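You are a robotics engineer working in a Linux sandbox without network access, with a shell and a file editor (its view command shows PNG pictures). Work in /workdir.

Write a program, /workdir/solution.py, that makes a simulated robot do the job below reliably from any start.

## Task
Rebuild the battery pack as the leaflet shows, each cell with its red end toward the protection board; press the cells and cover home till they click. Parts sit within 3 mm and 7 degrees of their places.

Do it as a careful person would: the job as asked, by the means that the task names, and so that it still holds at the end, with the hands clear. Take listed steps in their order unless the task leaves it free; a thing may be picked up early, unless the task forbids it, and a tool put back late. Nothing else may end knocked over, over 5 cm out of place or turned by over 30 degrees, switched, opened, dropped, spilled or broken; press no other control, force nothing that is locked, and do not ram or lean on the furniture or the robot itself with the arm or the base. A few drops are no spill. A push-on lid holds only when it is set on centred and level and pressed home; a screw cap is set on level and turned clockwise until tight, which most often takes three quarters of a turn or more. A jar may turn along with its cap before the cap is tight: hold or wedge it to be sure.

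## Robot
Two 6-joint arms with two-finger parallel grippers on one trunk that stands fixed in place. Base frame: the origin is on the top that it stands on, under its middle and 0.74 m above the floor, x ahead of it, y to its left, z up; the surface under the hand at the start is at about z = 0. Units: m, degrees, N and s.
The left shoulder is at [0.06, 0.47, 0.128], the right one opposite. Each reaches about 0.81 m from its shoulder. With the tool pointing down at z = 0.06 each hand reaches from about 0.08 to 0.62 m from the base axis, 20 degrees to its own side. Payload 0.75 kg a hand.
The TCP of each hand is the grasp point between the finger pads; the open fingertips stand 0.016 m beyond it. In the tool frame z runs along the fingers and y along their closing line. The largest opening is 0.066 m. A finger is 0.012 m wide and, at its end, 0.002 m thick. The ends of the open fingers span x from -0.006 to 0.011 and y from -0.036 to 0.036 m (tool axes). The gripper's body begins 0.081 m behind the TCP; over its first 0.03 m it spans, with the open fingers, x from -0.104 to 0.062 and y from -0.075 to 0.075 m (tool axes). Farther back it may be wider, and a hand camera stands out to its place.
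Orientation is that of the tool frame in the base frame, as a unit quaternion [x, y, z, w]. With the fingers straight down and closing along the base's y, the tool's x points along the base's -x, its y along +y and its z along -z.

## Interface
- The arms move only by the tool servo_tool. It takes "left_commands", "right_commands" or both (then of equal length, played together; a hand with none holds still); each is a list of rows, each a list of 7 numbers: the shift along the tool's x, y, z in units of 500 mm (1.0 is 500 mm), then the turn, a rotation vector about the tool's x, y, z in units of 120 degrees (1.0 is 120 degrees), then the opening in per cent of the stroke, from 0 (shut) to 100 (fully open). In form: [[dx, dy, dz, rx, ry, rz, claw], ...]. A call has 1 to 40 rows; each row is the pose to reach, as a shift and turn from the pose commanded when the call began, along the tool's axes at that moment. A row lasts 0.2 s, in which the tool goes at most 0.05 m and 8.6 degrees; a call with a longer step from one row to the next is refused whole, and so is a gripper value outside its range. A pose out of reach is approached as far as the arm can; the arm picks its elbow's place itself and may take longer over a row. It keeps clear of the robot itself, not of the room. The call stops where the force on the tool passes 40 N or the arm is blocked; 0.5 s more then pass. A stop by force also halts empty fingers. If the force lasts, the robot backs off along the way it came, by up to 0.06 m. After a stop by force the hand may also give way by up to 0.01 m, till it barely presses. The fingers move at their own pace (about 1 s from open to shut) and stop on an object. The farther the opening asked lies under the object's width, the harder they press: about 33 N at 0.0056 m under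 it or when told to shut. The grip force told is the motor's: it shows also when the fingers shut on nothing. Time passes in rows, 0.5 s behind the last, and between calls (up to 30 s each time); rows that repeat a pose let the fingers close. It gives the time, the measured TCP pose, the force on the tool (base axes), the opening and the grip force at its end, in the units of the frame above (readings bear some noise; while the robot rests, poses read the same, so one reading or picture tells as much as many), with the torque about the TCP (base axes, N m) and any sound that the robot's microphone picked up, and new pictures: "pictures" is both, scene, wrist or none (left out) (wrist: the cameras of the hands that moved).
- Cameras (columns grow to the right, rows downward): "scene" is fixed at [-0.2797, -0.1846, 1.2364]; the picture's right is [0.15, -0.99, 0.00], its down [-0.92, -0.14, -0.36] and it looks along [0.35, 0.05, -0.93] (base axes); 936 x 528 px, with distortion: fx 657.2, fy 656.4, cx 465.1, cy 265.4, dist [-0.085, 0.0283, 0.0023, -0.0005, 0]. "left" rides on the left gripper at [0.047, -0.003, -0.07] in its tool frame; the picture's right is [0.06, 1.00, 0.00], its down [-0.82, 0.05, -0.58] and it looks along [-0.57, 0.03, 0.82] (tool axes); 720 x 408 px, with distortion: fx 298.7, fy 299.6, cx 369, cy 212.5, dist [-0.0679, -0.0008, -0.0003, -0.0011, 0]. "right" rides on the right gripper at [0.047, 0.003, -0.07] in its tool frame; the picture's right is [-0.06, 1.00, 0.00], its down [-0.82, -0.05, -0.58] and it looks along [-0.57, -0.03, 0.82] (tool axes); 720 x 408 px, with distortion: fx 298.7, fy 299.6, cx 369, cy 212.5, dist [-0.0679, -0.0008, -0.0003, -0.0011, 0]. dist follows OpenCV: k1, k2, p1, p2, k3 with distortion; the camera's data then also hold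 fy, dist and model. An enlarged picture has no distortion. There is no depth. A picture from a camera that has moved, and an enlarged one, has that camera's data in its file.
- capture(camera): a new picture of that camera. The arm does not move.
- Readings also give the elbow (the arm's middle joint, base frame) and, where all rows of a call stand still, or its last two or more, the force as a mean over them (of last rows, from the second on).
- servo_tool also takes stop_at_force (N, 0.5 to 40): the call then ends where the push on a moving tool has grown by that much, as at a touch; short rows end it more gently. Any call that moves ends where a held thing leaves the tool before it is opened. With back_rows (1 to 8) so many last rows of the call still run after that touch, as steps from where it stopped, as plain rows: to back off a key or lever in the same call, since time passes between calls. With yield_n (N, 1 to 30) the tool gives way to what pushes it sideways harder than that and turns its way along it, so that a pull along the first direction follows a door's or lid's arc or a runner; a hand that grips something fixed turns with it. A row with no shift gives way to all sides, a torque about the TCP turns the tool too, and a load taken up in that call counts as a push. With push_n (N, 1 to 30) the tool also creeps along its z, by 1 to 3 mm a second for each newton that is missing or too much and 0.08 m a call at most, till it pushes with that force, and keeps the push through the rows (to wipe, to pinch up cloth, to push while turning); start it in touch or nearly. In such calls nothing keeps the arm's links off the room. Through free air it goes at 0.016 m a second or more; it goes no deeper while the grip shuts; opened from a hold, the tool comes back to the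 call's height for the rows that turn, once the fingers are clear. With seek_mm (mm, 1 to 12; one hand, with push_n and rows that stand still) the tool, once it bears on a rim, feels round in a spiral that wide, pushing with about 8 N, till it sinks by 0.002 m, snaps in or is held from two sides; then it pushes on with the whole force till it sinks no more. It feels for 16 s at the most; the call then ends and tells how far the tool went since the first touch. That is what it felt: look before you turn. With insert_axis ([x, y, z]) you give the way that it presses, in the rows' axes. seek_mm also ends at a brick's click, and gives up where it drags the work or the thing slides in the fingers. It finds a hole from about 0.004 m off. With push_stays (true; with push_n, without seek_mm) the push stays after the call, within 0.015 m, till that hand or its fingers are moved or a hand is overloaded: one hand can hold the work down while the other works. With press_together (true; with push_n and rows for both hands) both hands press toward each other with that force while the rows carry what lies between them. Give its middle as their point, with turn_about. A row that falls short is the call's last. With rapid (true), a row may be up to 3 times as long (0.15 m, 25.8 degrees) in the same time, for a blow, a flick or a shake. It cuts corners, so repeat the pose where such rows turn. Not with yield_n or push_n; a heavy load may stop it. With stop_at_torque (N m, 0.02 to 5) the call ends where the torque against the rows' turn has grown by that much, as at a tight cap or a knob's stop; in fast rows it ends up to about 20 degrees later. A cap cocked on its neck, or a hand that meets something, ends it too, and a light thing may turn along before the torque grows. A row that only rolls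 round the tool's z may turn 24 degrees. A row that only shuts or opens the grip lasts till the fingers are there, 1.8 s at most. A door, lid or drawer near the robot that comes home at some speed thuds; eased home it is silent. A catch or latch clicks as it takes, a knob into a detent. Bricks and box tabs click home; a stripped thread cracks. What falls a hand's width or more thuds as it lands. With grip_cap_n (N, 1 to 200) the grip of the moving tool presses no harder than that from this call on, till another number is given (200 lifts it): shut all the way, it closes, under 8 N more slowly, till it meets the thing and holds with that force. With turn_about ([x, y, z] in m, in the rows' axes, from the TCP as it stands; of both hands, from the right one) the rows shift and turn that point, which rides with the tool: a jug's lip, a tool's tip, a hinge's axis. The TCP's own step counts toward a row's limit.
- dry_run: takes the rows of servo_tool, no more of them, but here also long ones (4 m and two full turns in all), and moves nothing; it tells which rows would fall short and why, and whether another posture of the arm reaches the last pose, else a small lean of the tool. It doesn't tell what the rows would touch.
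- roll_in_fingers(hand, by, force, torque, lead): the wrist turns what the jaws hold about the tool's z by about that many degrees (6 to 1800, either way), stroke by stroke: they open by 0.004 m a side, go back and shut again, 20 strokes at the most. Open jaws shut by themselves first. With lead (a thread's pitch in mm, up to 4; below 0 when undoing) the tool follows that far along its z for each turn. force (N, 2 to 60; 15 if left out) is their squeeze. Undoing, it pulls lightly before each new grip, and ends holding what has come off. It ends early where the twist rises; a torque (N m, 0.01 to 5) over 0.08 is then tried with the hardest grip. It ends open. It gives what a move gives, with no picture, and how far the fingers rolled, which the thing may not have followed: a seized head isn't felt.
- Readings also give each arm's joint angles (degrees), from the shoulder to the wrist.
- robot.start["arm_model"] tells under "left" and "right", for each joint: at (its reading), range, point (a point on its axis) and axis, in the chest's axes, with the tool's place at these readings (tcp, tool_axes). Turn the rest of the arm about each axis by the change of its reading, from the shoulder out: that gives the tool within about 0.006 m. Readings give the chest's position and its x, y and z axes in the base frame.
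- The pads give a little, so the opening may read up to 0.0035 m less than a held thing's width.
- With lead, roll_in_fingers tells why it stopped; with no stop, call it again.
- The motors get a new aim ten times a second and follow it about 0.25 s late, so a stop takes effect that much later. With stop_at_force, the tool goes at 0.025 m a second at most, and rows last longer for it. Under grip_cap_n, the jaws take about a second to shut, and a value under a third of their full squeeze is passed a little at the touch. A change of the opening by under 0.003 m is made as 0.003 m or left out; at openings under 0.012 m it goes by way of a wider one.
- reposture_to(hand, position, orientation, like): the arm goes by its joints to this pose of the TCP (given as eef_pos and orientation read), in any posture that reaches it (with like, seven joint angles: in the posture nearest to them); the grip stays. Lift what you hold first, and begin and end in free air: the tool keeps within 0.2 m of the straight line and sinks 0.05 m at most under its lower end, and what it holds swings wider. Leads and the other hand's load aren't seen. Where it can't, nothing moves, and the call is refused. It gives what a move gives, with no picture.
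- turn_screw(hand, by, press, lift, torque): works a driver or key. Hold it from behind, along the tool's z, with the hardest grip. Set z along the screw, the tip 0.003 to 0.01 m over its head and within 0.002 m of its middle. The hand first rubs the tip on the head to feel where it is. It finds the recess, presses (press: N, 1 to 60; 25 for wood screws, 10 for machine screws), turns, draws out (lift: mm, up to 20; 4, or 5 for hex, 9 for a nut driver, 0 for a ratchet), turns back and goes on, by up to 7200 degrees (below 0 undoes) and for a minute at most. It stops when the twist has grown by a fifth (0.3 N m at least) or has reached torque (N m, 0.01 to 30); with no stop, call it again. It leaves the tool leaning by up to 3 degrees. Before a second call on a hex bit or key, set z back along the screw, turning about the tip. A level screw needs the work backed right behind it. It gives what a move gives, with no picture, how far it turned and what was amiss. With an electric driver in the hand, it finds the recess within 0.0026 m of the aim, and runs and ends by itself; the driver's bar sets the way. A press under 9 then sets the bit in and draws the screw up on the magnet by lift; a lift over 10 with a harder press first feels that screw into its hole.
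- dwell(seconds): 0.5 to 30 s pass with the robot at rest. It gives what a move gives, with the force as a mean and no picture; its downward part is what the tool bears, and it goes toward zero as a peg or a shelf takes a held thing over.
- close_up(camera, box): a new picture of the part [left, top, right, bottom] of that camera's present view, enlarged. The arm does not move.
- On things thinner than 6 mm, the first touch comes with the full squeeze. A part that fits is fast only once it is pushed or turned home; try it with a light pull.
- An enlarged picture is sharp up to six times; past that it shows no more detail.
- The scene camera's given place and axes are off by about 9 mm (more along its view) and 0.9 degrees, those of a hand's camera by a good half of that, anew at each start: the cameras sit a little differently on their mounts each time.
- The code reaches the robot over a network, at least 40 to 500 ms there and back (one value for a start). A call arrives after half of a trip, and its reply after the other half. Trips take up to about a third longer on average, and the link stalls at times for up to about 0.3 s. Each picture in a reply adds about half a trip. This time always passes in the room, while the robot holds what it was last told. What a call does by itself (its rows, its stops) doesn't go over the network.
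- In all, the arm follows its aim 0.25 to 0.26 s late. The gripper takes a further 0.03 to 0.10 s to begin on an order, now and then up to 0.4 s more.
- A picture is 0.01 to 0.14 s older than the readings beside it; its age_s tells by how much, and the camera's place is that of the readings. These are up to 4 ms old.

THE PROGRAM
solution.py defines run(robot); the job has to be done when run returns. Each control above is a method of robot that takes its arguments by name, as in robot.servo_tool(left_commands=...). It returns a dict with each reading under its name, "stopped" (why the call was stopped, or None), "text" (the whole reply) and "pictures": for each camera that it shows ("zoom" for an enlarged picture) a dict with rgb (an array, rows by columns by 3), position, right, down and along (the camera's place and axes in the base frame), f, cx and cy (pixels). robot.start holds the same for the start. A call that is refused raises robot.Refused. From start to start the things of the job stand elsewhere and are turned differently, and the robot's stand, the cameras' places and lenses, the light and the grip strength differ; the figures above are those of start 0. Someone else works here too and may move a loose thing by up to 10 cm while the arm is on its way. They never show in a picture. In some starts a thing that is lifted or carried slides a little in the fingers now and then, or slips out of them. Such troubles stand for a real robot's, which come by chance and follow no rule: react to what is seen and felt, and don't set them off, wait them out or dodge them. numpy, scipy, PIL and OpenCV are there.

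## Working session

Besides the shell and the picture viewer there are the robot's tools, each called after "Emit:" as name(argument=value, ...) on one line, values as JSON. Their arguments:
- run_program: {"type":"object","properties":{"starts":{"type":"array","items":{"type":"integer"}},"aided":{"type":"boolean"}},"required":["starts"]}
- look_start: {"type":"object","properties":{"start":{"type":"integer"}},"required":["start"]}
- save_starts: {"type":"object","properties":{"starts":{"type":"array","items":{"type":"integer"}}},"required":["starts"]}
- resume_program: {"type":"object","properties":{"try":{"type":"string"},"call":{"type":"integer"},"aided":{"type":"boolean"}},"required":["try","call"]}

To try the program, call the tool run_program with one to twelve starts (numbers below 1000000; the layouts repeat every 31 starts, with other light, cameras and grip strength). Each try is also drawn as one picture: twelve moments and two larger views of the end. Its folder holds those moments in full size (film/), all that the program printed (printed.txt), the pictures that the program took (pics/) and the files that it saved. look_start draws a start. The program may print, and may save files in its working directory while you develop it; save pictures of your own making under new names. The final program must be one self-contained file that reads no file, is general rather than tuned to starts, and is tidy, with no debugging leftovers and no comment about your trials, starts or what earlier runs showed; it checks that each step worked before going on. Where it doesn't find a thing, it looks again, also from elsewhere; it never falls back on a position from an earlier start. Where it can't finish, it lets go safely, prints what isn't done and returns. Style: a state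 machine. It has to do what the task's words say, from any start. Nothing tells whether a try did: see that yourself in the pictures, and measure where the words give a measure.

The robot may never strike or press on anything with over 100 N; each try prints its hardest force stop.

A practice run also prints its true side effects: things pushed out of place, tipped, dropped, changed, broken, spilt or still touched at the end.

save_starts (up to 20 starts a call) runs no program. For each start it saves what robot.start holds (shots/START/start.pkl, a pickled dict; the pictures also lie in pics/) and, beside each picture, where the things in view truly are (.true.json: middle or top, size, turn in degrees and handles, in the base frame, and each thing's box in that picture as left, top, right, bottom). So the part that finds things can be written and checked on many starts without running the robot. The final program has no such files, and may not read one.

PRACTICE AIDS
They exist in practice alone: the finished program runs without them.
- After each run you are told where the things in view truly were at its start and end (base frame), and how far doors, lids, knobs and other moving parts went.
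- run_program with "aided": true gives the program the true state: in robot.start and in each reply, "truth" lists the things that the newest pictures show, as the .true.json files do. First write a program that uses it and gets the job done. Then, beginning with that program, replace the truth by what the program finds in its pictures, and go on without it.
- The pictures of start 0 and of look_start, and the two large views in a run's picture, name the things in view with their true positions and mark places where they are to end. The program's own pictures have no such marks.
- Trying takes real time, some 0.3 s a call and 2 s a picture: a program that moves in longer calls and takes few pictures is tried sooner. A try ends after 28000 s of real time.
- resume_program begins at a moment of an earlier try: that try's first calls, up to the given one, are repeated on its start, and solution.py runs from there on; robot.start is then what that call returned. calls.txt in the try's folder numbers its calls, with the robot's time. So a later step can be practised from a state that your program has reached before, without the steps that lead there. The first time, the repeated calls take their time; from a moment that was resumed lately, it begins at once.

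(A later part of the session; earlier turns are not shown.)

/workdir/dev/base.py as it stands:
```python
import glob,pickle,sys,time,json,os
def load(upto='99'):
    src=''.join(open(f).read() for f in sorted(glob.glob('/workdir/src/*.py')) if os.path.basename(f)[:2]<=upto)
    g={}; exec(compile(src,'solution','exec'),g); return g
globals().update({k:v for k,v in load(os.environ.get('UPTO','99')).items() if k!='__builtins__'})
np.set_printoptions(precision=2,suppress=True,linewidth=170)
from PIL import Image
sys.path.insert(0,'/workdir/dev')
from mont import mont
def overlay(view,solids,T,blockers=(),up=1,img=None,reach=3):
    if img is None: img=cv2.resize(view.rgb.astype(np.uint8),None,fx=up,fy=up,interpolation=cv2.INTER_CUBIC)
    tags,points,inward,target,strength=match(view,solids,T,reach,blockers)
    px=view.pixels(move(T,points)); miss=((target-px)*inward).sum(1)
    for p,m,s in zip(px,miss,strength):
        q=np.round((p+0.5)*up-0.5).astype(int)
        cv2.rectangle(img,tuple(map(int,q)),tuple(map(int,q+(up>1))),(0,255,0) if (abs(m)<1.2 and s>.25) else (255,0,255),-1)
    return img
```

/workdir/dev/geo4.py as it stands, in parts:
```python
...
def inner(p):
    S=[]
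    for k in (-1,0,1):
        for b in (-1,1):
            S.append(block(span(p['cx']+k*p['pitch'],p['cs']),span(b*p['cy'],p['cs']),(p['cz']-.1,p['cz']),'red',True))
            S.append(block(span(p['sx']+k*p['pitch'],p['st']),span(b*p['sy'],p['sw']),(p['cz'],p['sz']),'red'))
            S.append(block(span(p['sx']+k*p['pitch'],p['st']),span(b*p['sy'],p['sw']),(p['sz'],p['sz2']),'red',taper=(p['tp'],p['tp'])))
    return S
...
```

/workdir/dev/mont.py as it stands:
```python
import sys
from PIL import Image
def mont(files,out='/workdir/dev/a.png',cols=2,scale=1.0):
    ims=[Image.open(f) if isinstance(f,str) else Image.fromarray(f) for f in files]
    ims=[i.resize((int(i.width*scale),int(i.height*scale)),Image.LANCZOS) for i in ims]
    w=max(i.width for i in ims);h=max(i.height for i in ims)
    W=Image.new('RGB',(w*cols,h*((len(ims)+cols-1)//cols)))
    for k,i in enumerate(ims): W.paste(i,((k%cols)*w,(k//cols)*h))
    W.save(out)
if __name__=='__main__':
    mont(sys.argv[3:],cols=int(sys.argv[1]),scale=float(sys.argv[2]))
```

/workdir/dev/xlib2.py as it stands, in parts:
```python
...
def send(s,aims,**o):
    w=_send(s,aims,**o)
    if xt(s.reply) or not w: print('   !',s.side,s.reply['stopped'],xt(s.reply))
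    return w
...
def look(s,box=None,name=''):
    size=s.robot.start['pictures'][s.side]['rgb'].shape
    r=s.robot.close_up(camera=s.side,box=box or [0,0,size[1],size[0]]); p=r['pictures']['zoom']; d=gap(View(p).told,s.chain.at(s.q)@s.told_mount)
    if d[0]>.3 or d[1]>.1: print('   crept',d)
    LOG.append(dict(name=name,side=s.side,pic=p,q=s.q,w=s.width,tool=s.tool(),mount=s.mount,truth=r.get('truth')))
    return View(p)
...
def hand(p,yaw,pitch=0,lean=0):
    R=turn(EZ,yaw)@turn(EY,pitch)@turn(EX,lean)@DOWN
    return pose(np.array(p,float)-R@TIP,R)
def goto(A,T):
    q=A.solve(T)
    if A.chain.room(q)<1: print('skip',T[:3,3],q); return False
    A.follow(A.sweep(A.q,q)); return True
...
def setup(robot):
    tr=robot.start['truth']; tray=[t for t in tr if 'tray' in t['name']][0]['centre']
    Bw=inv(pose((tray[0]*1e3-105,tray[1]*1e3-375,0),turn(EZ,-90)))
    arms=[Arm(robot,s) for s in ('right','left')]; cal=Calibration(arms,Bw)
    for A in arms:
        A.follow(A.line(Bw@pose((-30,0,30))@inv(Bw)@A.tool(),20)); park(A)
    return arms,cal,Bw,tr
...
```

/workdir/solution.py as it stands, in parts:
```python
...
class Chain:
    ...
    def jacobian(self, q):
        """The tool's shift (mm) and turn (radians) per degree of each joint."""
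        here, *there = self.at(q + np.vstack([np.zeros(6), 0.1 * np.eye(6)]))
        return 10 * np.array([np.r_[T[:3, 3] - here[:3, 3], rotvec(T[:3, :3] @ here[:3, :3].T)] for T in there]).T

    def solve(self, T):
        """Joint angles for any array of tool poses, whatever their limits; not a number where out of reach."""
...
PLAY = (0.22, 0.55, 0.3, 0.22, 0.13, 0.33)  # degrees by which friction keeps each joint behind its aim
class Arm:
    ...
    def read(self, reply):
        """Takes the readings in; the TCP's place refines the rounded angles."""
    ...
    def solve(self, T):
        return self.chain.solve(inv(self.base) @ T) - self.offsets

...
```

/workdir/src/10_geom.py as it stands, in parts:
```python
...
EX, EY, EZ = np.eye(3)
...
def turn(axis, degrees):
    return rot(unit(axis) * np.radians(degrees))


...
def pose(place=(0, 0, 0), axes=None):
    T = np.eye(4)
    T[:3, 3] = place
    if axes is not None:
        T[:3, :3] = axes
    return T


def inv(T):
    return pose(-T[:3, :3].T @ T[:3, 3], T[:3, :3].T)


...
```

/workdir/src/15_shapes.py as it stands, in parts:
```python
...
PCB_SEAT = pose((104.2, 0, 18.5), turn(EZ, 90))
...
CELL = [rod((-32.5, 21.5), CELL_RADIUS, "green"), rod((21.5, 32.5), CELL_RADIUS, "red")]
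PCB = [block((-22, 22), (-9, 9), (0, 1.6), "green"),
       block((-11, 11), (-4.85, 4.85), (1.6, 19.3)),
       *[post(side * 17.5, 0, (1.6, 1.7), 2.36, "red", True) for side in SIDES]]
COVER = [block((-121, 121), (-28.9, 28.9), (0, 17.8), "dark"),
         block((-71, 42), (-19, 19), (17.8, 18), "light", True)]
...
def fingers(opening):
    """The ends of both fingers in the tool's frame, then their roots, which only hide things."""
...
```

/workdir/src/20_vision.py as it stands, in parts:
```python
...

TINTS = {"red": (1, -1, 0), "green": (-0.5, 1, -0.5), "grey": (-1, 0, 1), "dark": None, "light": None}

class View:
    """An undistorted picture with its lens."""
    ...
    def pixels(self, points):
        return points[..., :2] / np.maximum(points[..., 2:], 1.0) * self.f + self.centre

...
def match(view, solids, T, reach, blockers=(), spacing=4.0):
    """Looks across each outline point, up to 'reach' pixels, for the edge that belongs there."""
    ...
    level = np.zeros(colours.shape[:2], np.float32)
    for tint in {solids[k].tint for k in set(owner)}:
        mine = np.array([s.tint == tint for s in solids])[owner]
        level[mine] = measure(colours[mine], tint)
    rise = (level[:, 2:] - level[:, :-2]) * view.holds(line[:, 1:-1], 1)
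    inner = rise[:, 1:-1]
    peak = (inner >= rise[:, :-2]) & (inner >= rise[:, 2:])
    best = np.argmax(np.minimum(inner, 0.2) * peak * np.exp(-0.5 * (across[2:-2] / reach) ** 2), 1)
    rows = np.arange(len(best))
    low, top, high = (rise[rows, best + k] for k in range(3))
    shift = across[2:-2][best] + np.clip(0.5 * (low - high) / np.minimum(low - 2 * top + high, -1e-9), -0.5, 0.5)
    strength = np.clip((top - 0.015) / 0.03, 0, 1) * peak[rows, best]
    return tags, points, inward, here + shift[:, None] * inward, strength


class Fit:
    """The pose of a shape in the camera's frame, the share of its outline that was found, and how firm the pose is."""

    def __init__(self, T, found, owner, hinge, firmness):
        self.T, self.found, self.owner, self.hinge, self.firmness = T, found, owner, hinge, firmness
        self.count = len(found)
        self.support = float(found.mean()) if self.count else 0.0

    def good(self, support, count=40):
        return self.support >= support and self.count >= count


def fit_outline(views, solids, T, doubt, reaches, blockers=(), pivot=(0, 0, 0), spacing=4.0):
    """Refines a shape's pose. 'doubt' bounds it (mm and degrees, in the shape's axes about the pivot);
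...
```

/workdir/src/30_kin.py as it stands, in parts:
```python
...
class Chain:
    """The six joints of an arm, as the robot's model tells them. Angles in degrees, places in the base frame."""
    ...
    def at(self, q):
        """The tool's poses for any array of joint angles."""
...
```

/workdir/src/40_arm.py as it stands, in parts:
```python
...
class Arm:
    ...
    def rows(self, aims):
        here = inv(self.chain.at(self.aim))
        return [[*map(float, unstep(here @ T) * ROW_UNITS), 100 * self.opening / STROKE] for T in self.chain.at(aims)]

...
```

View /workdir/dev/a.png

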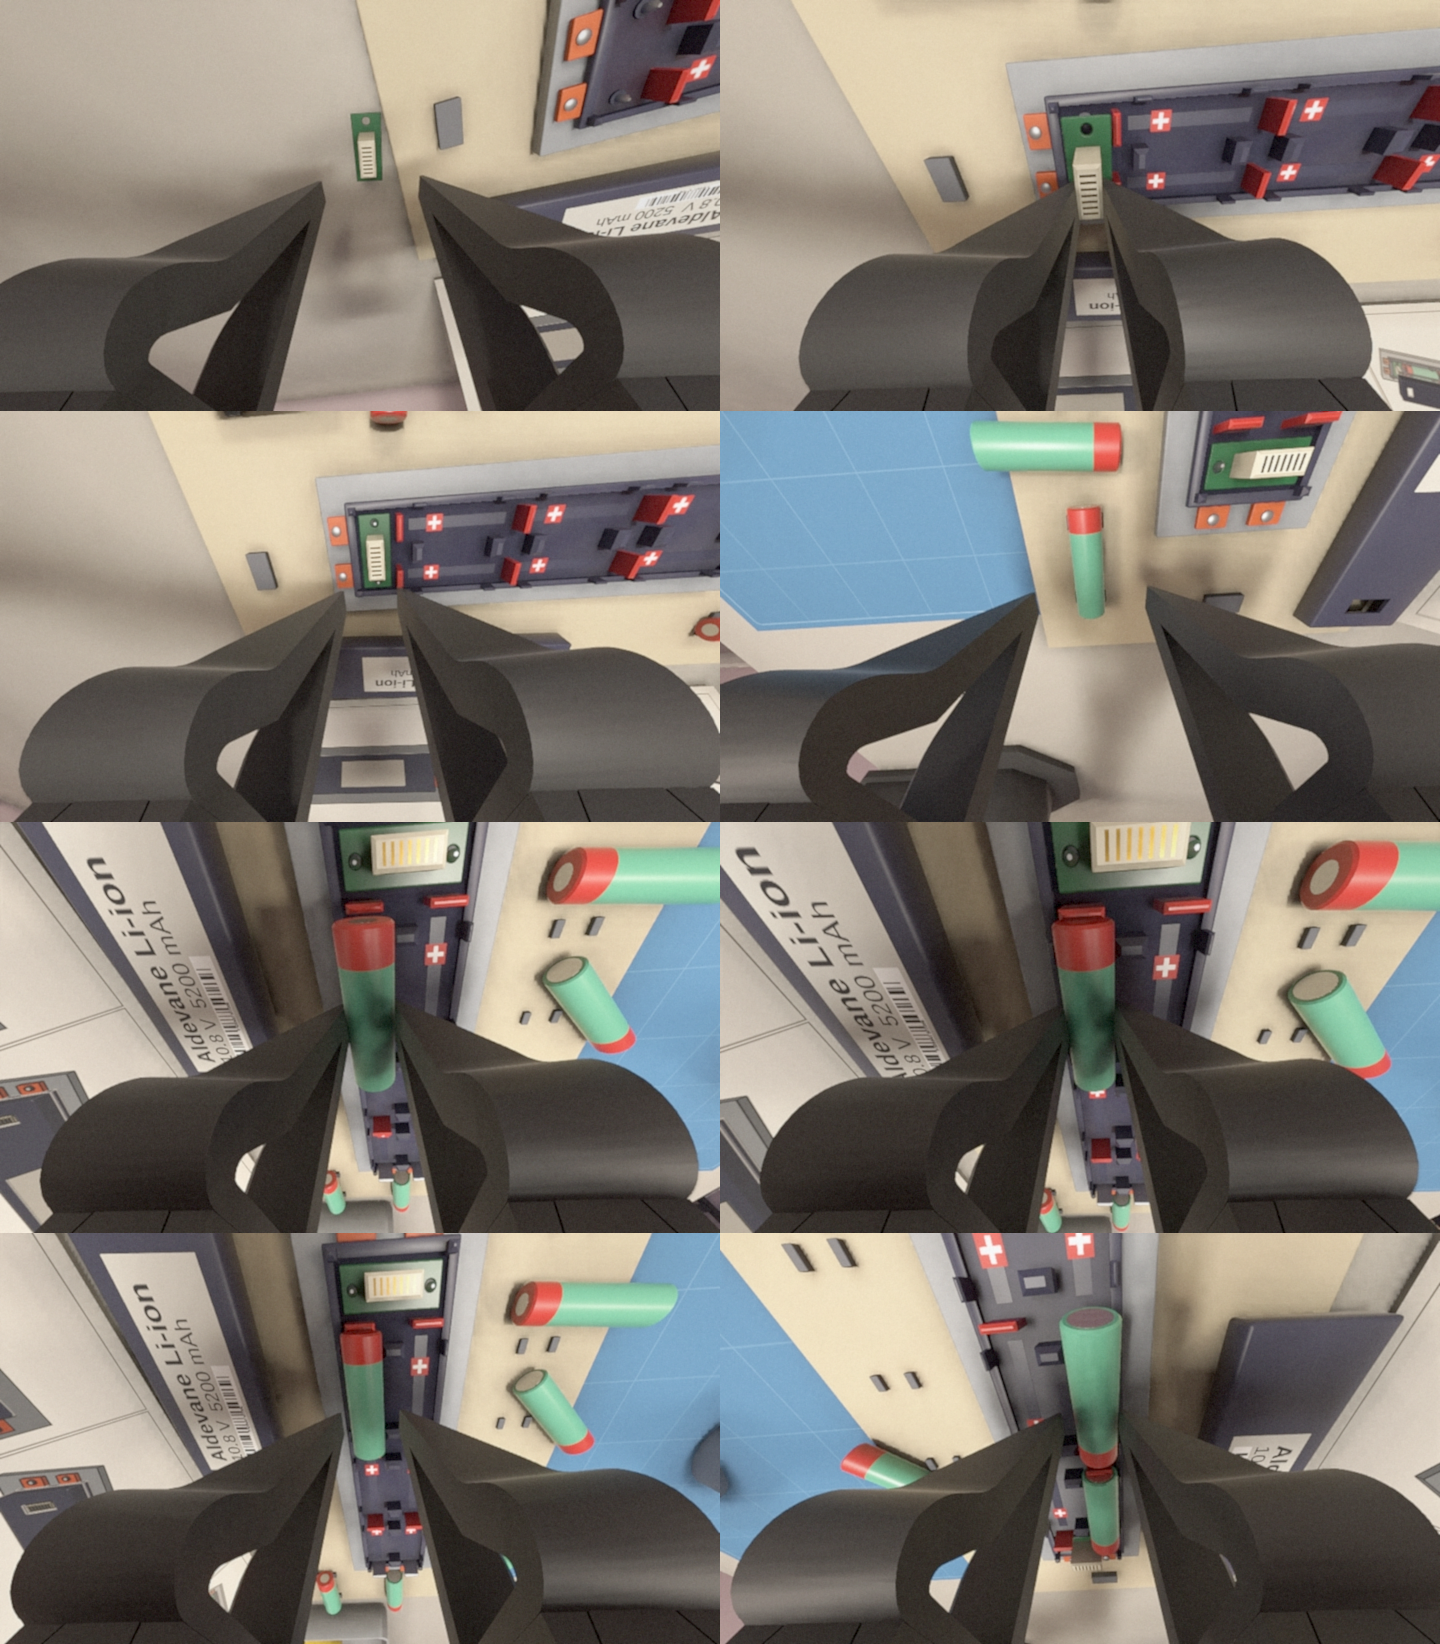

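```bash
cd /workdir && cat > dev/t9.py <<'E'
from base import *
for s in (2,7):
    st=pickle.load(open(f'shots/{s}/start.pkl','rb'))
    LOG,MOV,sh=pickle.load(open(f'runs/006_start{s}/log.pkl','rb'))
    for side in ('right','left'):
        ch=Chain(st['arm_model'][side],st)
        E=[e for e in LOG if e['side']==side]
        d=np.array([e['T'][:3,3]-ch.at(e['q'])[:3,3] for e in E]); print(s,side,'eef-FK',d.mean(0),d.std(0))
        for nm,f in (('cam-eef',lambda e:e['T']),('cam-FK',lambda e:ch.at(e['q']))):
            A=np.vstack([np.c_[np.eye(3),f(e)[:3,:3]] for e in E]); b=np.concatenate([View(e['pic']).told[:3,3]-f(e)[:3,3] for e in E]); x=np.linalg.lstsq(A,b,rcond=None)[0]
            print('   ',nm,x,(A@x-b).reshape(-1,3).std(0))
        W=[m for m in MOV if m['side']==side and m['tag']=='wig']
        C=np.array([m['c'] for m in W]);Q=np.array([m['q'] for m in W])
        if side=='right':
            print('cmd',(C[:,0]-C[0,0]))
            for j in range(6): print(' j',j,(Q[:,j]-C[0,j])*(-1 if j==1 else 1))
L=pickle.load(open('runs/010_start2/log.pkl','rb'))
e=[e for e in L if e['name']=='pcbover'][0]; a=e['pic']['rgb'][105:190,335:400]
e=[e for e in L if e['name']=='cell0over'][0]; b=e['pic']['rgb'][85:215,330:405]
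e=[e for e in L if e['name']=='cell0hover2'][0]; c=e['pic']['rgb'][70:200,320:410]
mont([cv2.resize(x,None,fx=6,fy=6,interpolation=cv2.INTER_NEAREST) for x in (a,b,c)],cols=3)
print(a[20,10:25].T); print(b[60,12:28].T)
E
python3 dev/t9.py
```

```text
2 right eef-FK [ 0.08 -0.06 -0.21] [0.29 0.23 0.29]
    cam-eef [ -0.33  -0.6    0.61  47.24   2.75 -70.22] [0.26 0.23 0.17]
    cam-FK [ -0.26  -0.6    0.49  47.31   2.7  -70.13] [0.29 0.24 0.32]
cmd [ 0.   0.5  1.   1.5  1.2  0.9  0.6  0.3  0.  -0.3 -0.6 -0.9 -1.2 -0.9 -0.6 -0.3  0.   0.3  0.6]
 j 0 [-0.21  0.19  0.59  1.19  1.19  1.19  0.69  0.49  0.29 -0.01 -0.31 -0.71 -0.91 -0.91 -0.61 -0.51 -0.11  0.19  0.59]
 j 1 [-0.49 -0.39 -0.39  0.61  0.61  0.61  0.61  0.31  0.11 -0.29 -0.59 -0.89 -1.19 -1.19 -1.19 -1.19 -1.19 -1.09 -0.89]
 j 2 [-0.38  0.22  0.52  1.92  1.82  1.12  1.02  0.42  0.12 -0.18 -0.48 -0.88 -1.18 -1.28 -0.88 -0.38 -0.38 -0.18  0.02]
 j 3 [-0.88 -0.18  0.32  1.02  0.92  0.42  0.32 -0.08 -0.38 -0.68 -0.88 -1.18 -1.38 -1.38 -1.38 -0.88 -0.88 -0.38 -0.28]
 j 4 [ 0.05  0.65  1.15  1.05  1.15  1.15  0.75  0.55  0.45  0.05 -0.25 -0.45 -0.75 -0.35 -0.55 -0.45  0.05  0.85  0.75]
 j 5 [ 0.02  0.22  0.42  1.32  1.32  1.32  0.92  0.82  0.62 -0.08 -0.28 -0.48 -0.68 -0.68 -0.38 -0.38 -0.08  0.22  0.42]
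2 left eef-FK [ 0.01  0.03 -0.13] [0.29 0.22 0.27]
    cam-eef [ -0.43   1.14  -0.65  47.24  -2.89 -70.06] [0.16 0.24 0.17]
    cam-FK [ -0.41   1.18  -1.21  47.24  -2.91 -70.48] [0.21 0.23 0.28]
7 right eef-FK [ 0.1  -0.1   0.11] [0.26 0.2  0.25]
    cam-eef [ -0.29   0.43   0.61  47.25   2.81 -70.01] [0.18 0.17 0.16]
    cam-FK [ -0.23   0.29   0.08  47.18   2.76 -70.64] [0.24 0.2  0.28]
cmd [ 0.   0.5  1.   1.5  1.2  0.9  0.6  0.3  0.  -0.3 -0.6 -0.9 -1.2 -0.9 -0.6 -0.3  0.   0.3  0.6]
 j 0 [-0.13  0.27  0.67  1.27  1.27  1.07  0.97  0.57  0.27 -0.13 -0.33 -0.83 -1.03 -1.03 -0.63 -0.43 -0.13  0.07  0.37]
 j 1 [-0.85 -0.85 -0.45 -0.05  0.05  0.05  0.05  0.05 -0.15 -0.55 -0.65 -1.05 -1.25 -1.25 -1.25 -1.25 -1.25 -1.15 -0.85]
 j 2 [-0.03  0.47  0.87  1.47  1.47  1.47  1.17  0.97  0.47  0.07 -0.03 -0.63 -0.73 -0.73 -0.73 -0.23 -0.23 -0.03  0.37]
 j 3 [-1.18 -0.58 -0.18  0.42  0.32  0.12 -0.48 -0.58 -1.08 -1.08 -1.58 -1.58 -2.08 -1.98 -1.98 -1.38 -0.98 -0.88 -0.48]
 j 4 [-0.17  0.63  0.83  1.23  1.23  0.73  0.73  0.43  0.23  0.13 -0.27 -0.27 -0.77 -0.47 -0.47 -0.37  0.33  0.33  0.63]
 j 5 [ 0.31  0.41  1.11  1.41  1.41  1.31  1.21  0.91  0.71  0.41  0.01 -0.49 -0.49 -0.49 -0.29 -0.29  0.31  0.31  0.51]
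7 left eef-FK [ 0.04 -0.11  0.14] [0.29 0.18 0.32]
    cam-eef [  0.98  -0.12  -0.7   47.28  -2.81 -70.15] [0.2  0.17 0.2 ]
    cam-FK [  1.06  -0.27  -0.01  47.36  -2.83 -69.58] [0.21 0.2  0.32]
[[153 150 148 148 147 137  89  54  47  43  41  40  39  42  43]
 [142 138 135 135 136 132  95  73  77  77  76  76  76  77  78]
 [124 120 119 119 121 116  74  48  49  48  48  47  46  46  47]]
[[147 147 144 143 141 140 143 138 128 121 112  99  94  97 101 102]
 [128 127 125 125 123 122 125 123 122 131 148 153 157 166 171 172]
 [ 97  97  94  94  92  92  95  93  93 102 115 118 120 126 131 133]]
```

View /workdir/dev/a.png

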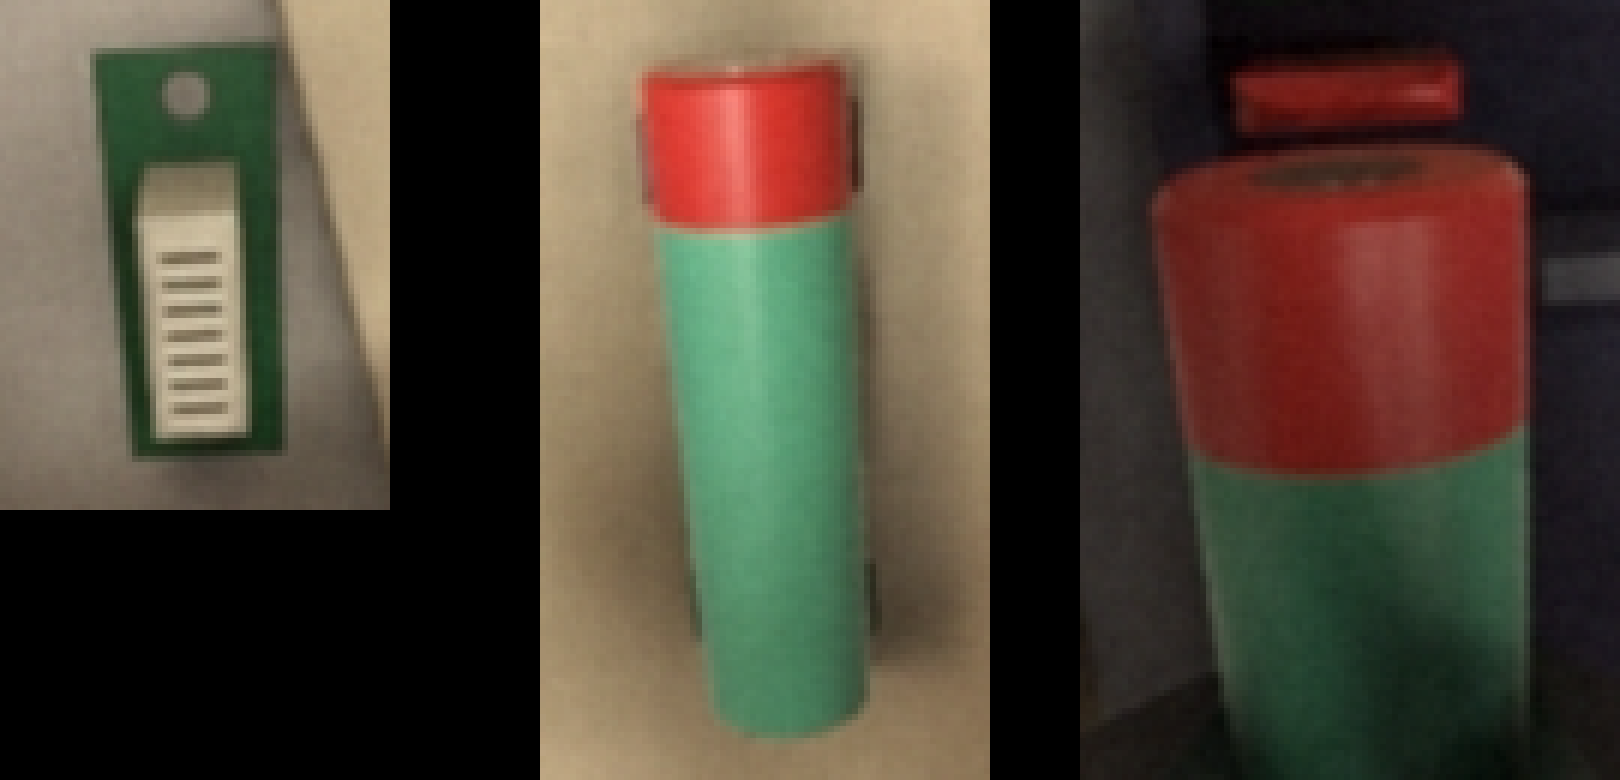

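```bash
cd /workdir && sed -i "s/    if d\[0\]>.3 or d\[1\]>.1: print('   crept',d)/    if d[0]>2.2 or d[1]>.3: print('   crept',d)/" dev/xlib2.py && cat > dev/exp6.py <<'E'
def run(robot):
    arms,cal,Bw,tr=setup(robot); A=arms[0]; D={}
    goto(A,hand((250,0,180),90)); goto(A,hand((56,15,80),0)); a0=A.aim.copy(); J=A.chain.jacobian(A.q); D['J']=J; D['a0']=a0
    def rec(key,aims):
        A.send(aims); D.setdefault(key,[]).append((aims[-1]-a0,A.q-a0,A.force))
    for k in range(6): rec('still',[a0]*2)
    tri=np.r_[np.arange(1,7),np.arange(5,-7,-1),np.arange(-5,7)]
    for j in range(6):
        for t in tri: rec(f'j{j}',[a0+np.eye(6)[j]*t*0.2]*2)
        rec('reset',[a0]*2)
    for j in range(3):
        dq=np.linalg.solve(J,np.eye(6)[j])
        for t in tri: rec(f'c{j}',[a0+dq*t*1.2]*2)
        rec('reset',[a0]*2)
    rng=np.random.default_rng(1); P=np.array(PLAY)
    for name,amps in (('none',[0,0]),('dither',[2,2,-1.7,-1.7,1.4,1.4,-1.15,-1.15,.9,.9,-.7,-.7,.5,.5,0,0]),('slow',None)):
        for k in range(10):
            rec('away',[a0+rng.normal(0,1.2,6)]*2)
            rec(name,[a0+a*P for a in amps] if amps else [a0-P*s for s in (4,4,3.5,3,2.5,2,1.5,1,.5,0,0)])
    for k in range(3):
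        r=robot.dwell(seconds=3); A.read(r); D.setdefault('dwell',[]).append((a0*0,A.q-a0,A.force))
    pickle.dump(D,open('log.pkl','wb'))
E
cat src/*.py dev/xlib2.py dev/exp6.py > solution.py
```

```text
(no output)
```

Emit:
run_program(starts=[2], aided=true)

```text
start 2: the program ran to its end; ended at 494 s after 355 calls; force stops 0; side effects: none; picture: runs/011_start2/film.png
truly, at the start (base frame, m): green protection board middle [0.296, -0.235, 0.01], turned 77.0 degrees; green cell middle [0.17, 0.124, 0.014], turned -123.0 degrees; green cell middle [0.181, -0.034, 0.014], turned 136.0 degrees; green cell middle [0.187, -0.092, 0.014], turned -4.0 degrees; green cell middle [0.201, -0.15, 0.015], turned 90.0 degrees; green cell middle [0.283, 0.18, 0.015], turned 90.0 degrees; green cell middle [0.358, 0.18, 0.015], turned -90.0 degrees; battery cover middle [0.383, -0.081, 0.014], turned -92.0 degrees; battery shell middle [0.283, 0.0, 0.019], turned -90.0 degrees; beige kit board middle [0.283, 0.0, 0.006], turned -90.0 degrees; battery leaflet middle [0.528, 0.0, 0.133], turned -90.0 degrees; grey tray middle [0.388, 0.375, 0.02], turned -90.0 degrees; yellow cloth middle [0.396, 0.396, 0.023], its own corners [[0.417, 0.285, 0.005], [0.427, 0.399, 0.005], [0.317, 0.472, 0.005], [0.451, 0.364, 0.005]], 21% lying open
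truly, at the end (base frame, m): green protection board middle [0.296, -0.235, 0.01], turned 77.0 degrees; green cell middle [0.17, 0.124, 0.014], turned -123.0 degrees; green cell middle [0.181, -0.034, 0.014], turned 136.0 degrees; green cell middle [0.187, -0.092, 0.014], turned -4.0 degrees; green cell middle [0.201, -0.15, 0.015], turned 90.0 degrees; green cell middle [0.283, 0.18, 0.015], turned 90.0 degrees; green cell middle [0.358, 0.18, 0.015], turned -90.0 degrees; battery cover middle [0.383, -0.081, 0.014], turned -92.0 degrees; battery shell middle [0.283, 0.0, 0.019], turned -90.0 degrees; beige kit board middle [0.283, 0.0, 0.006], turned -90.0 degrees; battery leaflet middle [0.528, 0.0, 0.133], turned -90.0 degrees; yellow cloth middle [0.396, 0.396, 0.023], its own corners [[0.417, 0.285, 0.005], [0.427, 0.399, 0.005], [0.317, 0.472, 0.005], [0.451, 0.364, 0.005]], 21% lying open; grey tray middle [0.388, 0.375, 0.02], turned -90.0 degrees
```

```bash
cd /workdir && cat > dev/t10.py <<'E'
from base import *
np.set_printoptions(linewidth=250)
D=pickle.load(open('runs/011_start2/log.pkl','rb')); J=D['J']; print(J[:3])
def f(a): return ' '.join(f'{x:5.2f}' for x in a)
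for k in ('still','dwell'): print(k,np.array([r[1] for r in D[k]]))
print('cmd',f([r[0][0] for r in D['j0']]))
for j in range(6):
    Q=np.array([r[1] for r in D[f'j{j}']]); print(f'j{j} ',f(Q[:,j]),'| others std',Q.std(0))
for j in range(3):
    C=np.array([r[0] for r in D[f'c{j}']]); Q=np.array([r[1] for r in D[f'c{j}']]); print('cmd',f(C@J[j]))
    for i in range(3): print(f'c{j}{i}',f(Q@J[i]))
for k in ('none','dither','slow'):
    Q=np.array([r[1] for r in D[k]]); print(k,Q.mean(0),Q.std(0),(Q@J[:3].T).std(0))
E
python3 dev/t10.py
```

```text
[[-7.21 -0.27 -2.38 -2.93 -1.74 -0.  ]
 [ 4.14 -0.48 -4.15  1.68 -3.02 -0.  ]
 [ 0.   -8.31 -5.06  0.    0.02  0.  ]]
still [[-0.26  0.12 -0.34 -0.3   0.54 -0.54]
 [-0.25  0.15 -0.38 -0.3   0.54 -0.54]
 [-0.25  0.18 -0.43 -0.34  0.57 -0.54]
 [-0.23  0.18 -0.44 -0.33  0.57 -0.54]
 [-0.22  0.19 -0.46 -0.33  0.55 -0.44]
 [-0.22  0.22 -0.5  -0.33  0.57 -0.44]]
dwell [[-0.23 -0.32  0.14 -0.43 -0.35 -0.44]
 [-0.2  -0.27  0.17 -0.42 -0.35 -0.44]
 [-0.17 -0.24  0.18 -0.41 -0.31 -0.44]]
cmd  0.20  0.40  0.60  0.80  1.00  1.20  1.00  0.80  0.60  0.40  0.20  0.00 -0.20 -0.40 -0.60 -0.80 -1.00 -1.20 -1.00 -0.80 -0.60 -0.40 -0.20  0.00  0.20  0.40  0.60  0.80  1.00  1.20
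j0  -0.06  0.06  0.23  0.66  0.89  1.13  1.14  1.14  1.09  0.75  0.54  0.41  0.24  0.03 -0.34 -0.61 -0.68 -0.86 -0.86 -0.87 -0.79 -0.55 -0.39 -0.00  0.11  0.39  0.61  0.67  0.96  1.05 | others std [0.67 0.02 0.22 0.13 0.18 0.19]
j1   0.24  0.26  0.27  0.50  0.59  0.69  0.69  0.76  0.76  0.75  0.78  0.78  0.75  0.68  0.56  0.41 -0.04 -0.08 -0.10 -0.13 -0.12 -0.17 -0.17 -0.15 -0.05 -0.02  0.42  0.45  0.54  1.02 | others std [0.07 0.37 0.12 0.08 0.18 0.05]
j2   0.06  0.28  0.58  0.78  0.79  1.14  1.17  0.96  0.56  0.40  0.40  0.37  0.01 -0.24 -0.53 -0.59 -1.16 -1.21 -1.22 -0.84 -0.82 -0.72 -0.23 -0.04 -0.00  0.15  0.48  0.51  0.52  0.71 | others std [0.03 0.12 0.69 0.02 0.18 0.  ]
j3  -0.30 -0.30  0.10  0.29  0.29  0.70  0.71  0.71  0.20  0.17 -0.10 -0.10 -0.11 -0.71 -0.80 -0.80 -1.50 -1.50 -1.50 -1.40 -1.21 -1.10 -0.90 -0.60 -0.30 -0.11  0.09  0.20  0.40  0.50 | others std [0.01 0.04 0.06 0.69 0.1  0.  ]
j4   0.39  0.37  0.37  0.87  0.75  1.15  1.15  0.86  0.74  0.26  0.27  0.11  0.00 -0.26 -0.51 -0.52 -0.65 -1.51 -1.12 -1.11 -0.81 -0.43 -0.44 -0.13 -0.12  0.37  0.37  0.70  0.76  1.05 | others std [0.02 0.05 0.09 0.1  0.7  0.  ]
j5   0.16  0.26  0.36  0.36  0.76  0.86  0.86  0.86  0.86  0.86  0.46  0.46  0.16  0.06  0.06  0.06 -0.54 -0.54 -0.54 -0.64 -0.64 -0.54 -0.44 -0.44  0.26  0.26  0.36  0.36  1.26  1.26 | others std [0.02 0.02 0.04 0.06 0.15 0.56]
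cmd  1.20  2.40  3.60  4.80  6.00  7.20  6.00  4.80  3.60  2.40  1.20  0.00 -1.20 -2.40 -3.60 -4.80 -6.00 -7.20 -6.00 -4.80 -3.60 -2.40 -1.20  0.00  1.20  2.40  3.60  4.80  6.00  7.20
c00 -0.00  0.57  1.19  2.69  4.42  4.90  4.99  5.08  5.08  4.99  4.67  2.01  1.49 -0.22 -1.00 -1.81 -3.86 -4.46 -4.60 -4.69 -4.81 -4.91 -4.59 -2.98 -1.60  0.07  0.50  2.07  3.00  3.48
c01 -0.62 -0.72 -0.71 -0.75 -0.70 -0.29 -0.30 -0.30 -0.39 -0.39 -0.01 -0.87 -1.02 -0.29 -0.49 -0.97 -1.38 -0.98 -0.98 -0.98 -1.29 -1.68 -1.31 -1.45 -0.61 -0.82 -0.91 -0.92  0.37  0.85
c02 -1.37 -0.77 -0.88 -1.26 -0.68 -1.19 -1.28 -1.28 -1.38 -1.48 -1.78 -3.99 -4.78 -4.57 -5.76 -6.38 -8.00 -7.91 -7.82 -7.63 -7.40 -7.11 -6.41 -5.01 -3.08 -2.38 -2.28 -1.17  0.53  0.05
cmd  1.20  2.40  3.60  4.80  6.00  7.20  6.00  4.80  3.60  2.40  1.20  0.00 -1.20 -2.40 -3.60 -4.80 -6.00 -7.20 -6.00 -4.80 -3.60 -2.40 -1.20  0.00  1.20  2.40  3.60  4.80  6.00  7.20
c10  1.50  0.79  1.80  1.69  0.62  1.16  1.17  1.16  0.95  0.35 -0.36 -0.97 -0.95 -1.50 -0.76 -1.39 -1.18 -1.75 -1.74 -1.86 -1.38 -0.71 -0.12  0.49  0.47  0.86  1.78  1.89  2.13  1.34
c11  0.29  0.57  2.38  2.35  3.77  4.81  5.01  4.99  4.69  3.90  2.61  1.14  0.89  0.03 -1.33 -2.65 -4.32 -6.28 -6.37 -6.79 -6.03 -4.70 -3.72 -2.90 -1.82 -1.05  0.66  1.26  3.39  3.98
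c12 -2.76 -2.75 -1.27 -1.26 -1.83 -1.53 -1.55 -2.05 -2.45 -3.83 -5.84 -7.57 -8.37 -8.66 -7.50 -7.31 -7.51 -7.94 -7.75 -7.55 -6.29 -4.28 -2.06 -0.40  0.02 -0.38 -0.39 -1.06 -0.86 -0.55
cmd  1.20  2.40  3.60  4.80  6.00  7.20  6.00  4.80  3.60  2.40  1.20  0.00 -1.20 -2.40 -3.60 -4.80 -6.00 -7.20 -6.00 -4.80 -3.60 -2.40 -1.20  0.00  1.20  2.40  3.60  4.80  6.00  7.20
c20 -0.66 -0.75 -0.99 -1.18 -1.78 -2.00 -1.80 -1.51 -1.02 -0.93 -0.51 -0.11 -0.20  0.51  0.21  0.21  0.31  0.26  0.15 -0.16 -0.37 -0.47 -0.58 -1.17 -1.39 -1.51 -1.41 -1.02 -0.92 -1.40
c21  0.83  0.56 -0.09 -0.57 -1.45 -1.97 -1.58 -1.58 -0.81 -0.64  0.57  1.07  0.98  1.51  1.78  1.59  1.21  0.95  0.74  0.23 -0.28 -0.46 -1.16 -1.65 -1.88 -1.92 -1.83 -1.63 -1.54 -2.39
c22 -6.28 -6.20 -6.16 -5.89 -5.33 -4.71 -4.41 -4.31 -4.19 -3.86 -3.66 -4.06 -4.07 -4.08 -5.07 -5.17 -6.38 -7.29 -7.49 -7.68 -7.48 -7.38 -7.19 -6.72 -6.42 -5.67 -5.38 -3.28 -2.99 -2.02
none [ 0.05  0.23  0.22 -0.34 -0.13  0.22] [0.25 0.38 0.3  0.22 0.26 0.19] [1.95 1.42 3.3 ]
dither [ 0.13  0.43  0.1  -0.34  0.    0.19] [0.09 0.16 0.29 0.07 0.19 0.14] [0.61 1.09 1.84]
slow [-0.16 -0.29 -0.17 -0.41 -0.13 -0.2 ] [0.11 0.14 0.13 0.1  0.11 0.2 ] [0.68 0.55 1.08]
```

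```bash
cd /workdir && cat > dev/exp6.py <<'E'
def run(robot):
    arms,cal,Bw,tr=setup(robot); A=arms[0]; D={}
    goto(A,hand((250,0,180),90)); goto(A,hand((56,15,45),0)); a0=A.aim.copy(); J=A.chain.jacobian(A.q); D['J']=J; D['a0']=a0
    def rep(q):
        T=A.chain.at(q); t0=A.reply['time']
        r=robot.reposture_to(hand='right',position=list(T[:3,3]/1e3),orientation=list(Rotation.from_matrix(T[:3,:3]).as_quat()),like=[q[0],q[1],0,*q[2:]]); A.read(r); A.aim=q; A.reply=r; D['dt']=r['time']-t0
    def flick(q): A.send([q+np.eye(6)[5]*5,q,q])
    tri=np.r_[np.arange(1,7),np.arange(5,-7,-1),np.arange(-5,7)]
    for name,fn in (('rep',rep),('flick',flick)):
        for j,dq in enumerate((np.array([1,0,1,0,0,0]),np.array([0,1.5,0,1,0,0]),np.array([0,0,0,0,1,1]))):
            for t in tri:
                try: fn(a0+dq*t*0.2)
                except robot.Refused as e: print('refused',e); break
                D.setdefault(f'{name}{j}',[]).append((A.aim-a0,A.q-a0))
    pickle.dump(D,open('log.pkl','wb'))
E
cat src/*.py dev/xlib2.py dev/exp6.py > solution.py; cat > dev/t10.py <<'E'
from base import *
np.set_printoptions(linewidth=250)
D=pickle.load(open('runs/012_start2/log.pkl','rb')); J=D['J']; print(D.get('dt'))
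def f(a): return ' '.join(f'{x:5.2f}' for x in a)
for k in D:
    if k[-1] in '012' and k!='a0':
        C=np.array([r[0] for r in D[k]]); Q=np.array([r[1] for r in D[k]]); print(k,Q.std(0))
        for j in np.nonzero(C[0])[0]: print(f' j{j}',f(Q[:,j]-C[:,j]))
E
```

```text
(no output)
```

Emit:
run_program(starts=[2], aided=true)

```text
start 2: the program ran to its end; ended at 239 s after 187 calls; force stops 0; side effects: none; picture: runs/012_start2/film.png
truly, at the start (base frame, m): green protection board middle [0.296, -0.235, 0.01], turned 77.0 degrees; green cell middle [0.17, 0.124, 0.014], turned -123.0 degrees; green cell middle [0.181, -0.034, 0.014], turned 136.0 degrees; green cell middle [0.187, -0.092, 0.014], turned -4.0 degrees; green cell middle [0.201, -0.15, 0.015], turned 90.0 degrees; green cell middle [0.283, 0.18, 0.015], turned 90.0 degrees; green cell middle [0.358, 0.18, 0.015], turned -90.0 degrees; battery cover middle [0.383, -0.081, 0.014], turned -92.0 degrees; battery shell middle [0.283, 0.0, 0.019], turned -90.0 degrees; beige kit board middle [0.283, 0.0, 0.006], turned -90.0 degrees; battery leaflet middle [0.528, 0.0, 0.133], turned -90.0 degrees; grey tray middle [0.388, 0.375, 0.02], turned -90.0 degrees; yellow cloth middle [0.396, 0.396, 0.023], its own corners [[0.417, 0.285, 0.005], [0.427, 0.399, 0.005], [0.317, 0.472, 0.005], [0.451, 0.364, 0.005]], 21% lying open
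truly, at the end (base frame, m): green protection board middle [0.296, -0.235, 0.01], turned 77.0 degrees; green cell middle [0.17, 0.124, 0.014], turned -123.0 degrees; green cell middle [0.181, -0.034, 0.014], turned 136.0 degrees; green cell middle [0.187, -0.092, 0.014], turned -4.0 degrees; green cell middle [0.201, -0.15, 0.015], turned 90.0 degrees; green cell middle [0.283, 0.18, 0.015], turned 90.0 degrees; green cell middle [0.358, 0.18, 0.015], turned -90.0 degrees; battery cover middle [0.383, -0.081, 0.014], turned -92.0 degrees; battery shell middle [0.283, 0.0, 0.019], turned -90.0 degrees; beige kit board middle [0.283, 0.0, 0.006], turned -90.0 degrees; battery leaflet middle [0.528, 0.0, 0.133], turned -90.0 degrees; yellow cloth middle [0.396, 0.396, 0.023], its own corners [[0.417, 0.285, 0.005], [0.427, 0.399, 0.005], [0.317, 0.472, 0.005], [0.451, 0.364, 0.005]], 21% lying open; grey tray middle [0.388, 0.375, 0.02], turned -90.0 degrees
```

```bash
cd /workdir && python3 dev/t10.py; head -5 runs/012_start2/printed.txt
```

```text
1.0
rep0 [0.59 0.06 0.61 0.08 0.14 0.02]
 j0 -0.31 -0.35 -0.24 -0.26 -0.37 -0.34 -0.13  0.10  0.27  0.43  0.35  0.19  0.36  0.38  0.42  0.38  0.45  0.40  0.20 -0.01 -0.20 -0.18 -0.22 -0.34 -0.26 -0.35 -0.26 -0.25 -0.22 -0.14
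 j2 -0.18  0.11  0.03  0.28  0.22  0.19  0.41  0.63  0.65  0.83  0.64  0.63  0.72  0.86  0.82  0.73  0.82  0.69  0.44  0.29  0.30  0.32  0.31  0.29  0.14  0.11 -0.00  0.04  0.14  0.18
rep1 [0.06 0.86 0.07 0.62 0.17 0.07]
 j1  0.63  0.35  0.43  0.31  0.41  0.36  0.96  1.25  1.53  1.83  1.81  1.86  1.96  1.69  1.78  1.93  1.99  1.74  1.42  1.11  0.80  0.51  0.31  0.47  0.30  0.39  0.60  0.47  0.27  0.29
 j3 -0.14 -0.14 -0.23 -0.13 -0.14 -0.31  0.09  0.18 -0.12 -0.01  0.18  0.16  0.08  0.28  0.26  0.27  0.16  0.26  0.05 -0.04 -0.23  0.05 -0.01 -0.02 -0.22 -0.31 -0.40 -0.21 -0.01 -0.11
rep2 [0.02 0.15 0.04 0.07 0.71 0.63]
 j4  0.01 -0.19 -0.06 -0.28 -0.17 -0.18  0.04  0.24  0.44 -0.25  0.03  0.16  0.26  0.45  0.63  0.12  0.31 -0.17 -0.17 -0.36 -0.16 -0.25 -0.44  0.17 -0.02 -0.31  0.15 -0.02 -0.32 -0.08
 j5 -0.14 -0.34 -0.44 -0.64 -0.64 -0.24  0.06  0.26  0.16  0.16  0.16  0.26  0.26  0.36  0.26  0.06  0.16  0.36  0.16 -0.04 -0.24 -0.44 -0.64 -0.74 -0.24 -0.44 -0.64 -0.74 -0.24 -0.34
flick0 [0.68 0.06 0.7  0.1  0.18 0.16]
 j0 -0.17 -0.26 -0.11 -0.17 -0.12 -0.17  0.03  0.22  0.38  0.35  0.35  0.31  0.24  0.24  0.26  0.19  0.18  0.24  0.02 -0.16 -0.27 -0.42 -0.31 -0.25 -0.35 -0.42 -0.25 -0.36 -0.23 -0.15
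 j2  0.26  0.11  0.07 -0.06 -0.07 -0.13  0.51  0.74  0.83  0.96  0.77  0.81  0.81  0.94  0.53  0.42  0.47  0.63  0.51  0.34  0.14 -0.02 -0.17 -0.04  0.27  0.13  0.34  0.32  0.32  0.28
flick1 [0.04 0.87 0.12 0.71 0.16 0.15]
 j1  0.79  0.75  0.58  0.61  0.60  0.57  1.01  1.34  1.62  1.55  1.71  1.85  1.76  1.79  1.91  1.73  1.72  1.77  1.45  1.15  0.84  0.58  0.63  0.76  0.61  0.73  0.57  0.59  0.56  0.78
 j3  0.09 -0.12 -0.02 -0.11 -0.01  0.08  0.07  0.07  0.07 -0.02 -0.03 -0.04 -0.03 -0.03  0.07 -0.03  0.16  0.16 -0.14 -0.04 -0.14 -0.24 -0.03 -0.14 -0.11 -0.12  0.08 -0.11  0.08 -0.03
flick2 [0.02 0.2  0.07 0.07 0.75 0.71]
 j4  0.31  0.29  0.03 -0.05 -0.06  0.12  0.31 -0.21  0.00 -0.15  0.22 -0.09  0.17  0.25 -0.07  0.03 -0.05 -0.06 -0.16  0.14 -0.14 -0.25 -0.15  0.03 -0.17 -0.05 -0.00  0.23 -0.06  0.06
 j5  0.06  0.36  0.36  0.26  0.46  0.26  0.46  0.26  0.66  0.56  0.16  0.36  0.56  0.36  0.46  0.56  0.66  0.36  0.26  0.56  0.26  0.26  0.56  0.56  0.56  0.26  0.56  0.66  0.56  0.26
```

```bash
cd /workdir
python3 - <<'E'
s=open('src/20_vision.py').read()
a=s.index("    rows = np.arange(len(best))"); b=s.index("class Fit:")
s=s[:a]+'''    rows = np.arange(len(best))
    strength = np.clip((inner[rows, best] - 0.015) / 0.03, 0, 1) * peak[rows, best]
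    near = colours[rows[:, None], np.clip(best[:, None] + np.arange(-1, 6), 0, 2 * half)] ** GAMMA
    return tags, points, inward, here + (across[2:-2][best] + steepest(near))[:, None] * inward, strength


def steepest(colours):
    """Where, from the middle of seven samples across an edge, the one colour turns fastest into the other."""
    mix = (colours * (colours[:, 5] - colours[:, 1])[:, None]).sum(-1)
    rise = mix[:, 2:] - mix[:, :-2]
    best = np.argmax(rise[:, 1:4], 1)
    low, top, high = (rise[np.arange(len(best)), best + k] for k in range(3))
    return best - 1 + np.clip(0.5 * (low - high) / np.minimum(low - 2 * top + high, -1e-9), -0.5, 0.5)


'''+s[b:]
s=s.replace('TINTS = {','GAMMA = 1.0\nTINTS = {')
open('src/20_vision.py','w').write(s)
E
cat > dev/t11.py <<'E'
from base import *
import base
L={e['name']:e for e in pickle.load(open('runs/010_start2/log.pkl','rb'))}
st=pickle.load(open('shots/2/start.pkl','rb'))
def bl(e): return [s.at(inv(e['mount'])) for s in fingers(e['w'])]
for g in (1.0,2.2):
    match.__globals__['GAMMA']=g; ims=[]
    for n,S,T in (('pcbover',PCB,pose((235.2,15,0),turn(EZ,77))),('cell0over',CELL,pose((151,-82,14.5),turn(EZ,180))),('cell1over',CELL,pose((92,-95,14),turn(EZ,86))),('cell0done',CELL,pose((56,15,28))),('pcbdone',PCB,PCB_SEAT),('cell0done',PCB,PCB_SEAT),('coverover',COVER,pose((80,101,5),turn(EZ,-2)))):
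        e=L[n]; v=View(e['pic']); C=e['tool']@e['mount']
        f=fit_outline([v],S,inv(C)@T,[6,6,6,.5 if S is CELL else 2,6,6],[4,3,2,1,.7,.7],bl(e),spacing=2); T1=C@f.T
        print(g,n,f'{f.support:.2f}',T1[:3,3],T1[:3,0],np.sqrt(np.diag(np.linalg.inv(f.firmness+1e-3*np.eye(6))))[:3])
        p=np.round(v.pixels(f.T[:3,3])).astype(int); im=overlay(v,S,f.T,bl(e),4); ims.append(im[max(0,p[1]*4-320):p[1]*4+260,max(0,p[0]*4-170):p[0]*4+170])
    for n,T in (('cell0hover2',pose((3.7,0,8))),('cell1hover2',pose((2,-.6,11),turn(EZ,180)))):
        e=L[n]; v=View(e['pic']); f=fit_outline([v],CELL,inv(e['mount'])@T,[3,1,4,2,5,2],[3,2,1,.7],bl(e),spacing=3); print(g,n,f.support,(e['mount']@f.T)[:3,3])
    if g==1: mont(ims[:4],cols=4)
E
python3 dev/t11.py
```

```text
1.0 pcbover 0.99 [234.61  14.98  -2.29] [0.23 0.97 0.  ] [0.72 0.25 2.42]
1.0 cell0over 0.86 [151.19 -81.83  12.7 ] [-1.   -0.    0.04] [0.82 0.15 1.93]
1.0 cell1over 0.87 [ 92.3  -93.37  12.21] [ 0.07  0.99 -0.1 ] [0.5  0.13 2.53]
1.0 cell0done 0.84 [56.17 14.3  33.78] [ 1.   -0.01  0.05] [0.69 0.17 3.76]
1.0 pcbdone 0.88 [104.16   1.11  16.9 ] [0.01 1.   0.01] [0.4  0.26 2.15]
1.0 cell0done 0.84 [103.51   0.02  15.73] [ 0.    1.   -0.04] [0.24 0.18 0.83]
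1.0 coverover 0.73 [ 79.48 101.33   4.39] [ 1.   -0.04 -0.02] [0.56 0.41 0.57]
1.0 cell0hover2 0.7304347826086957 [3.68 0.42 9.87]
1.0 cell1hover2 0.6896551724137931 [ 1.5  -0.17 10.72]
2.2 pcbover 0.97 [234.37  14.26   0.4 ] [ 0.23  0.97 -0.03] [0.77 0.23 2.3 ]
2.2 cell0over 0.87 [151.37 -81.84  12.6 ] [-1.    0.    0.03] [0.61 0.15 1.53]
2.2 cell1over 0.79 [ 92.23 -94.22  13.52] [ 0.07  0.99 -0.09] [0.87 0.14 3.14]
2.2 cell0done 0.85 [56.07 14.38 32.21] [ 1.   -0.01  0.07] [0.53 0.14 2.47]
2.2 pcbdone 0.86 [104.14   1.34  15.73] [0.01 1.   0.03] [0.35 0.28 2.17]
2.2 cell0done 0.70 [103.53   0.13  15.01] [ 0.    1.   -0.04] [0.25 0.19 0.93]
2.2 coverover 0.73 [ 79.06 101.06   4.23] [ 1.   -0.04 -0.01] [0.51 0.37 0.49]
2.2 cell0hover2 0.889763779527559 [5.88 0.23 6.31]
2.2 cell1hover2 0.6929824561403509 [ 1.53 -0.11 10.7 ]
```

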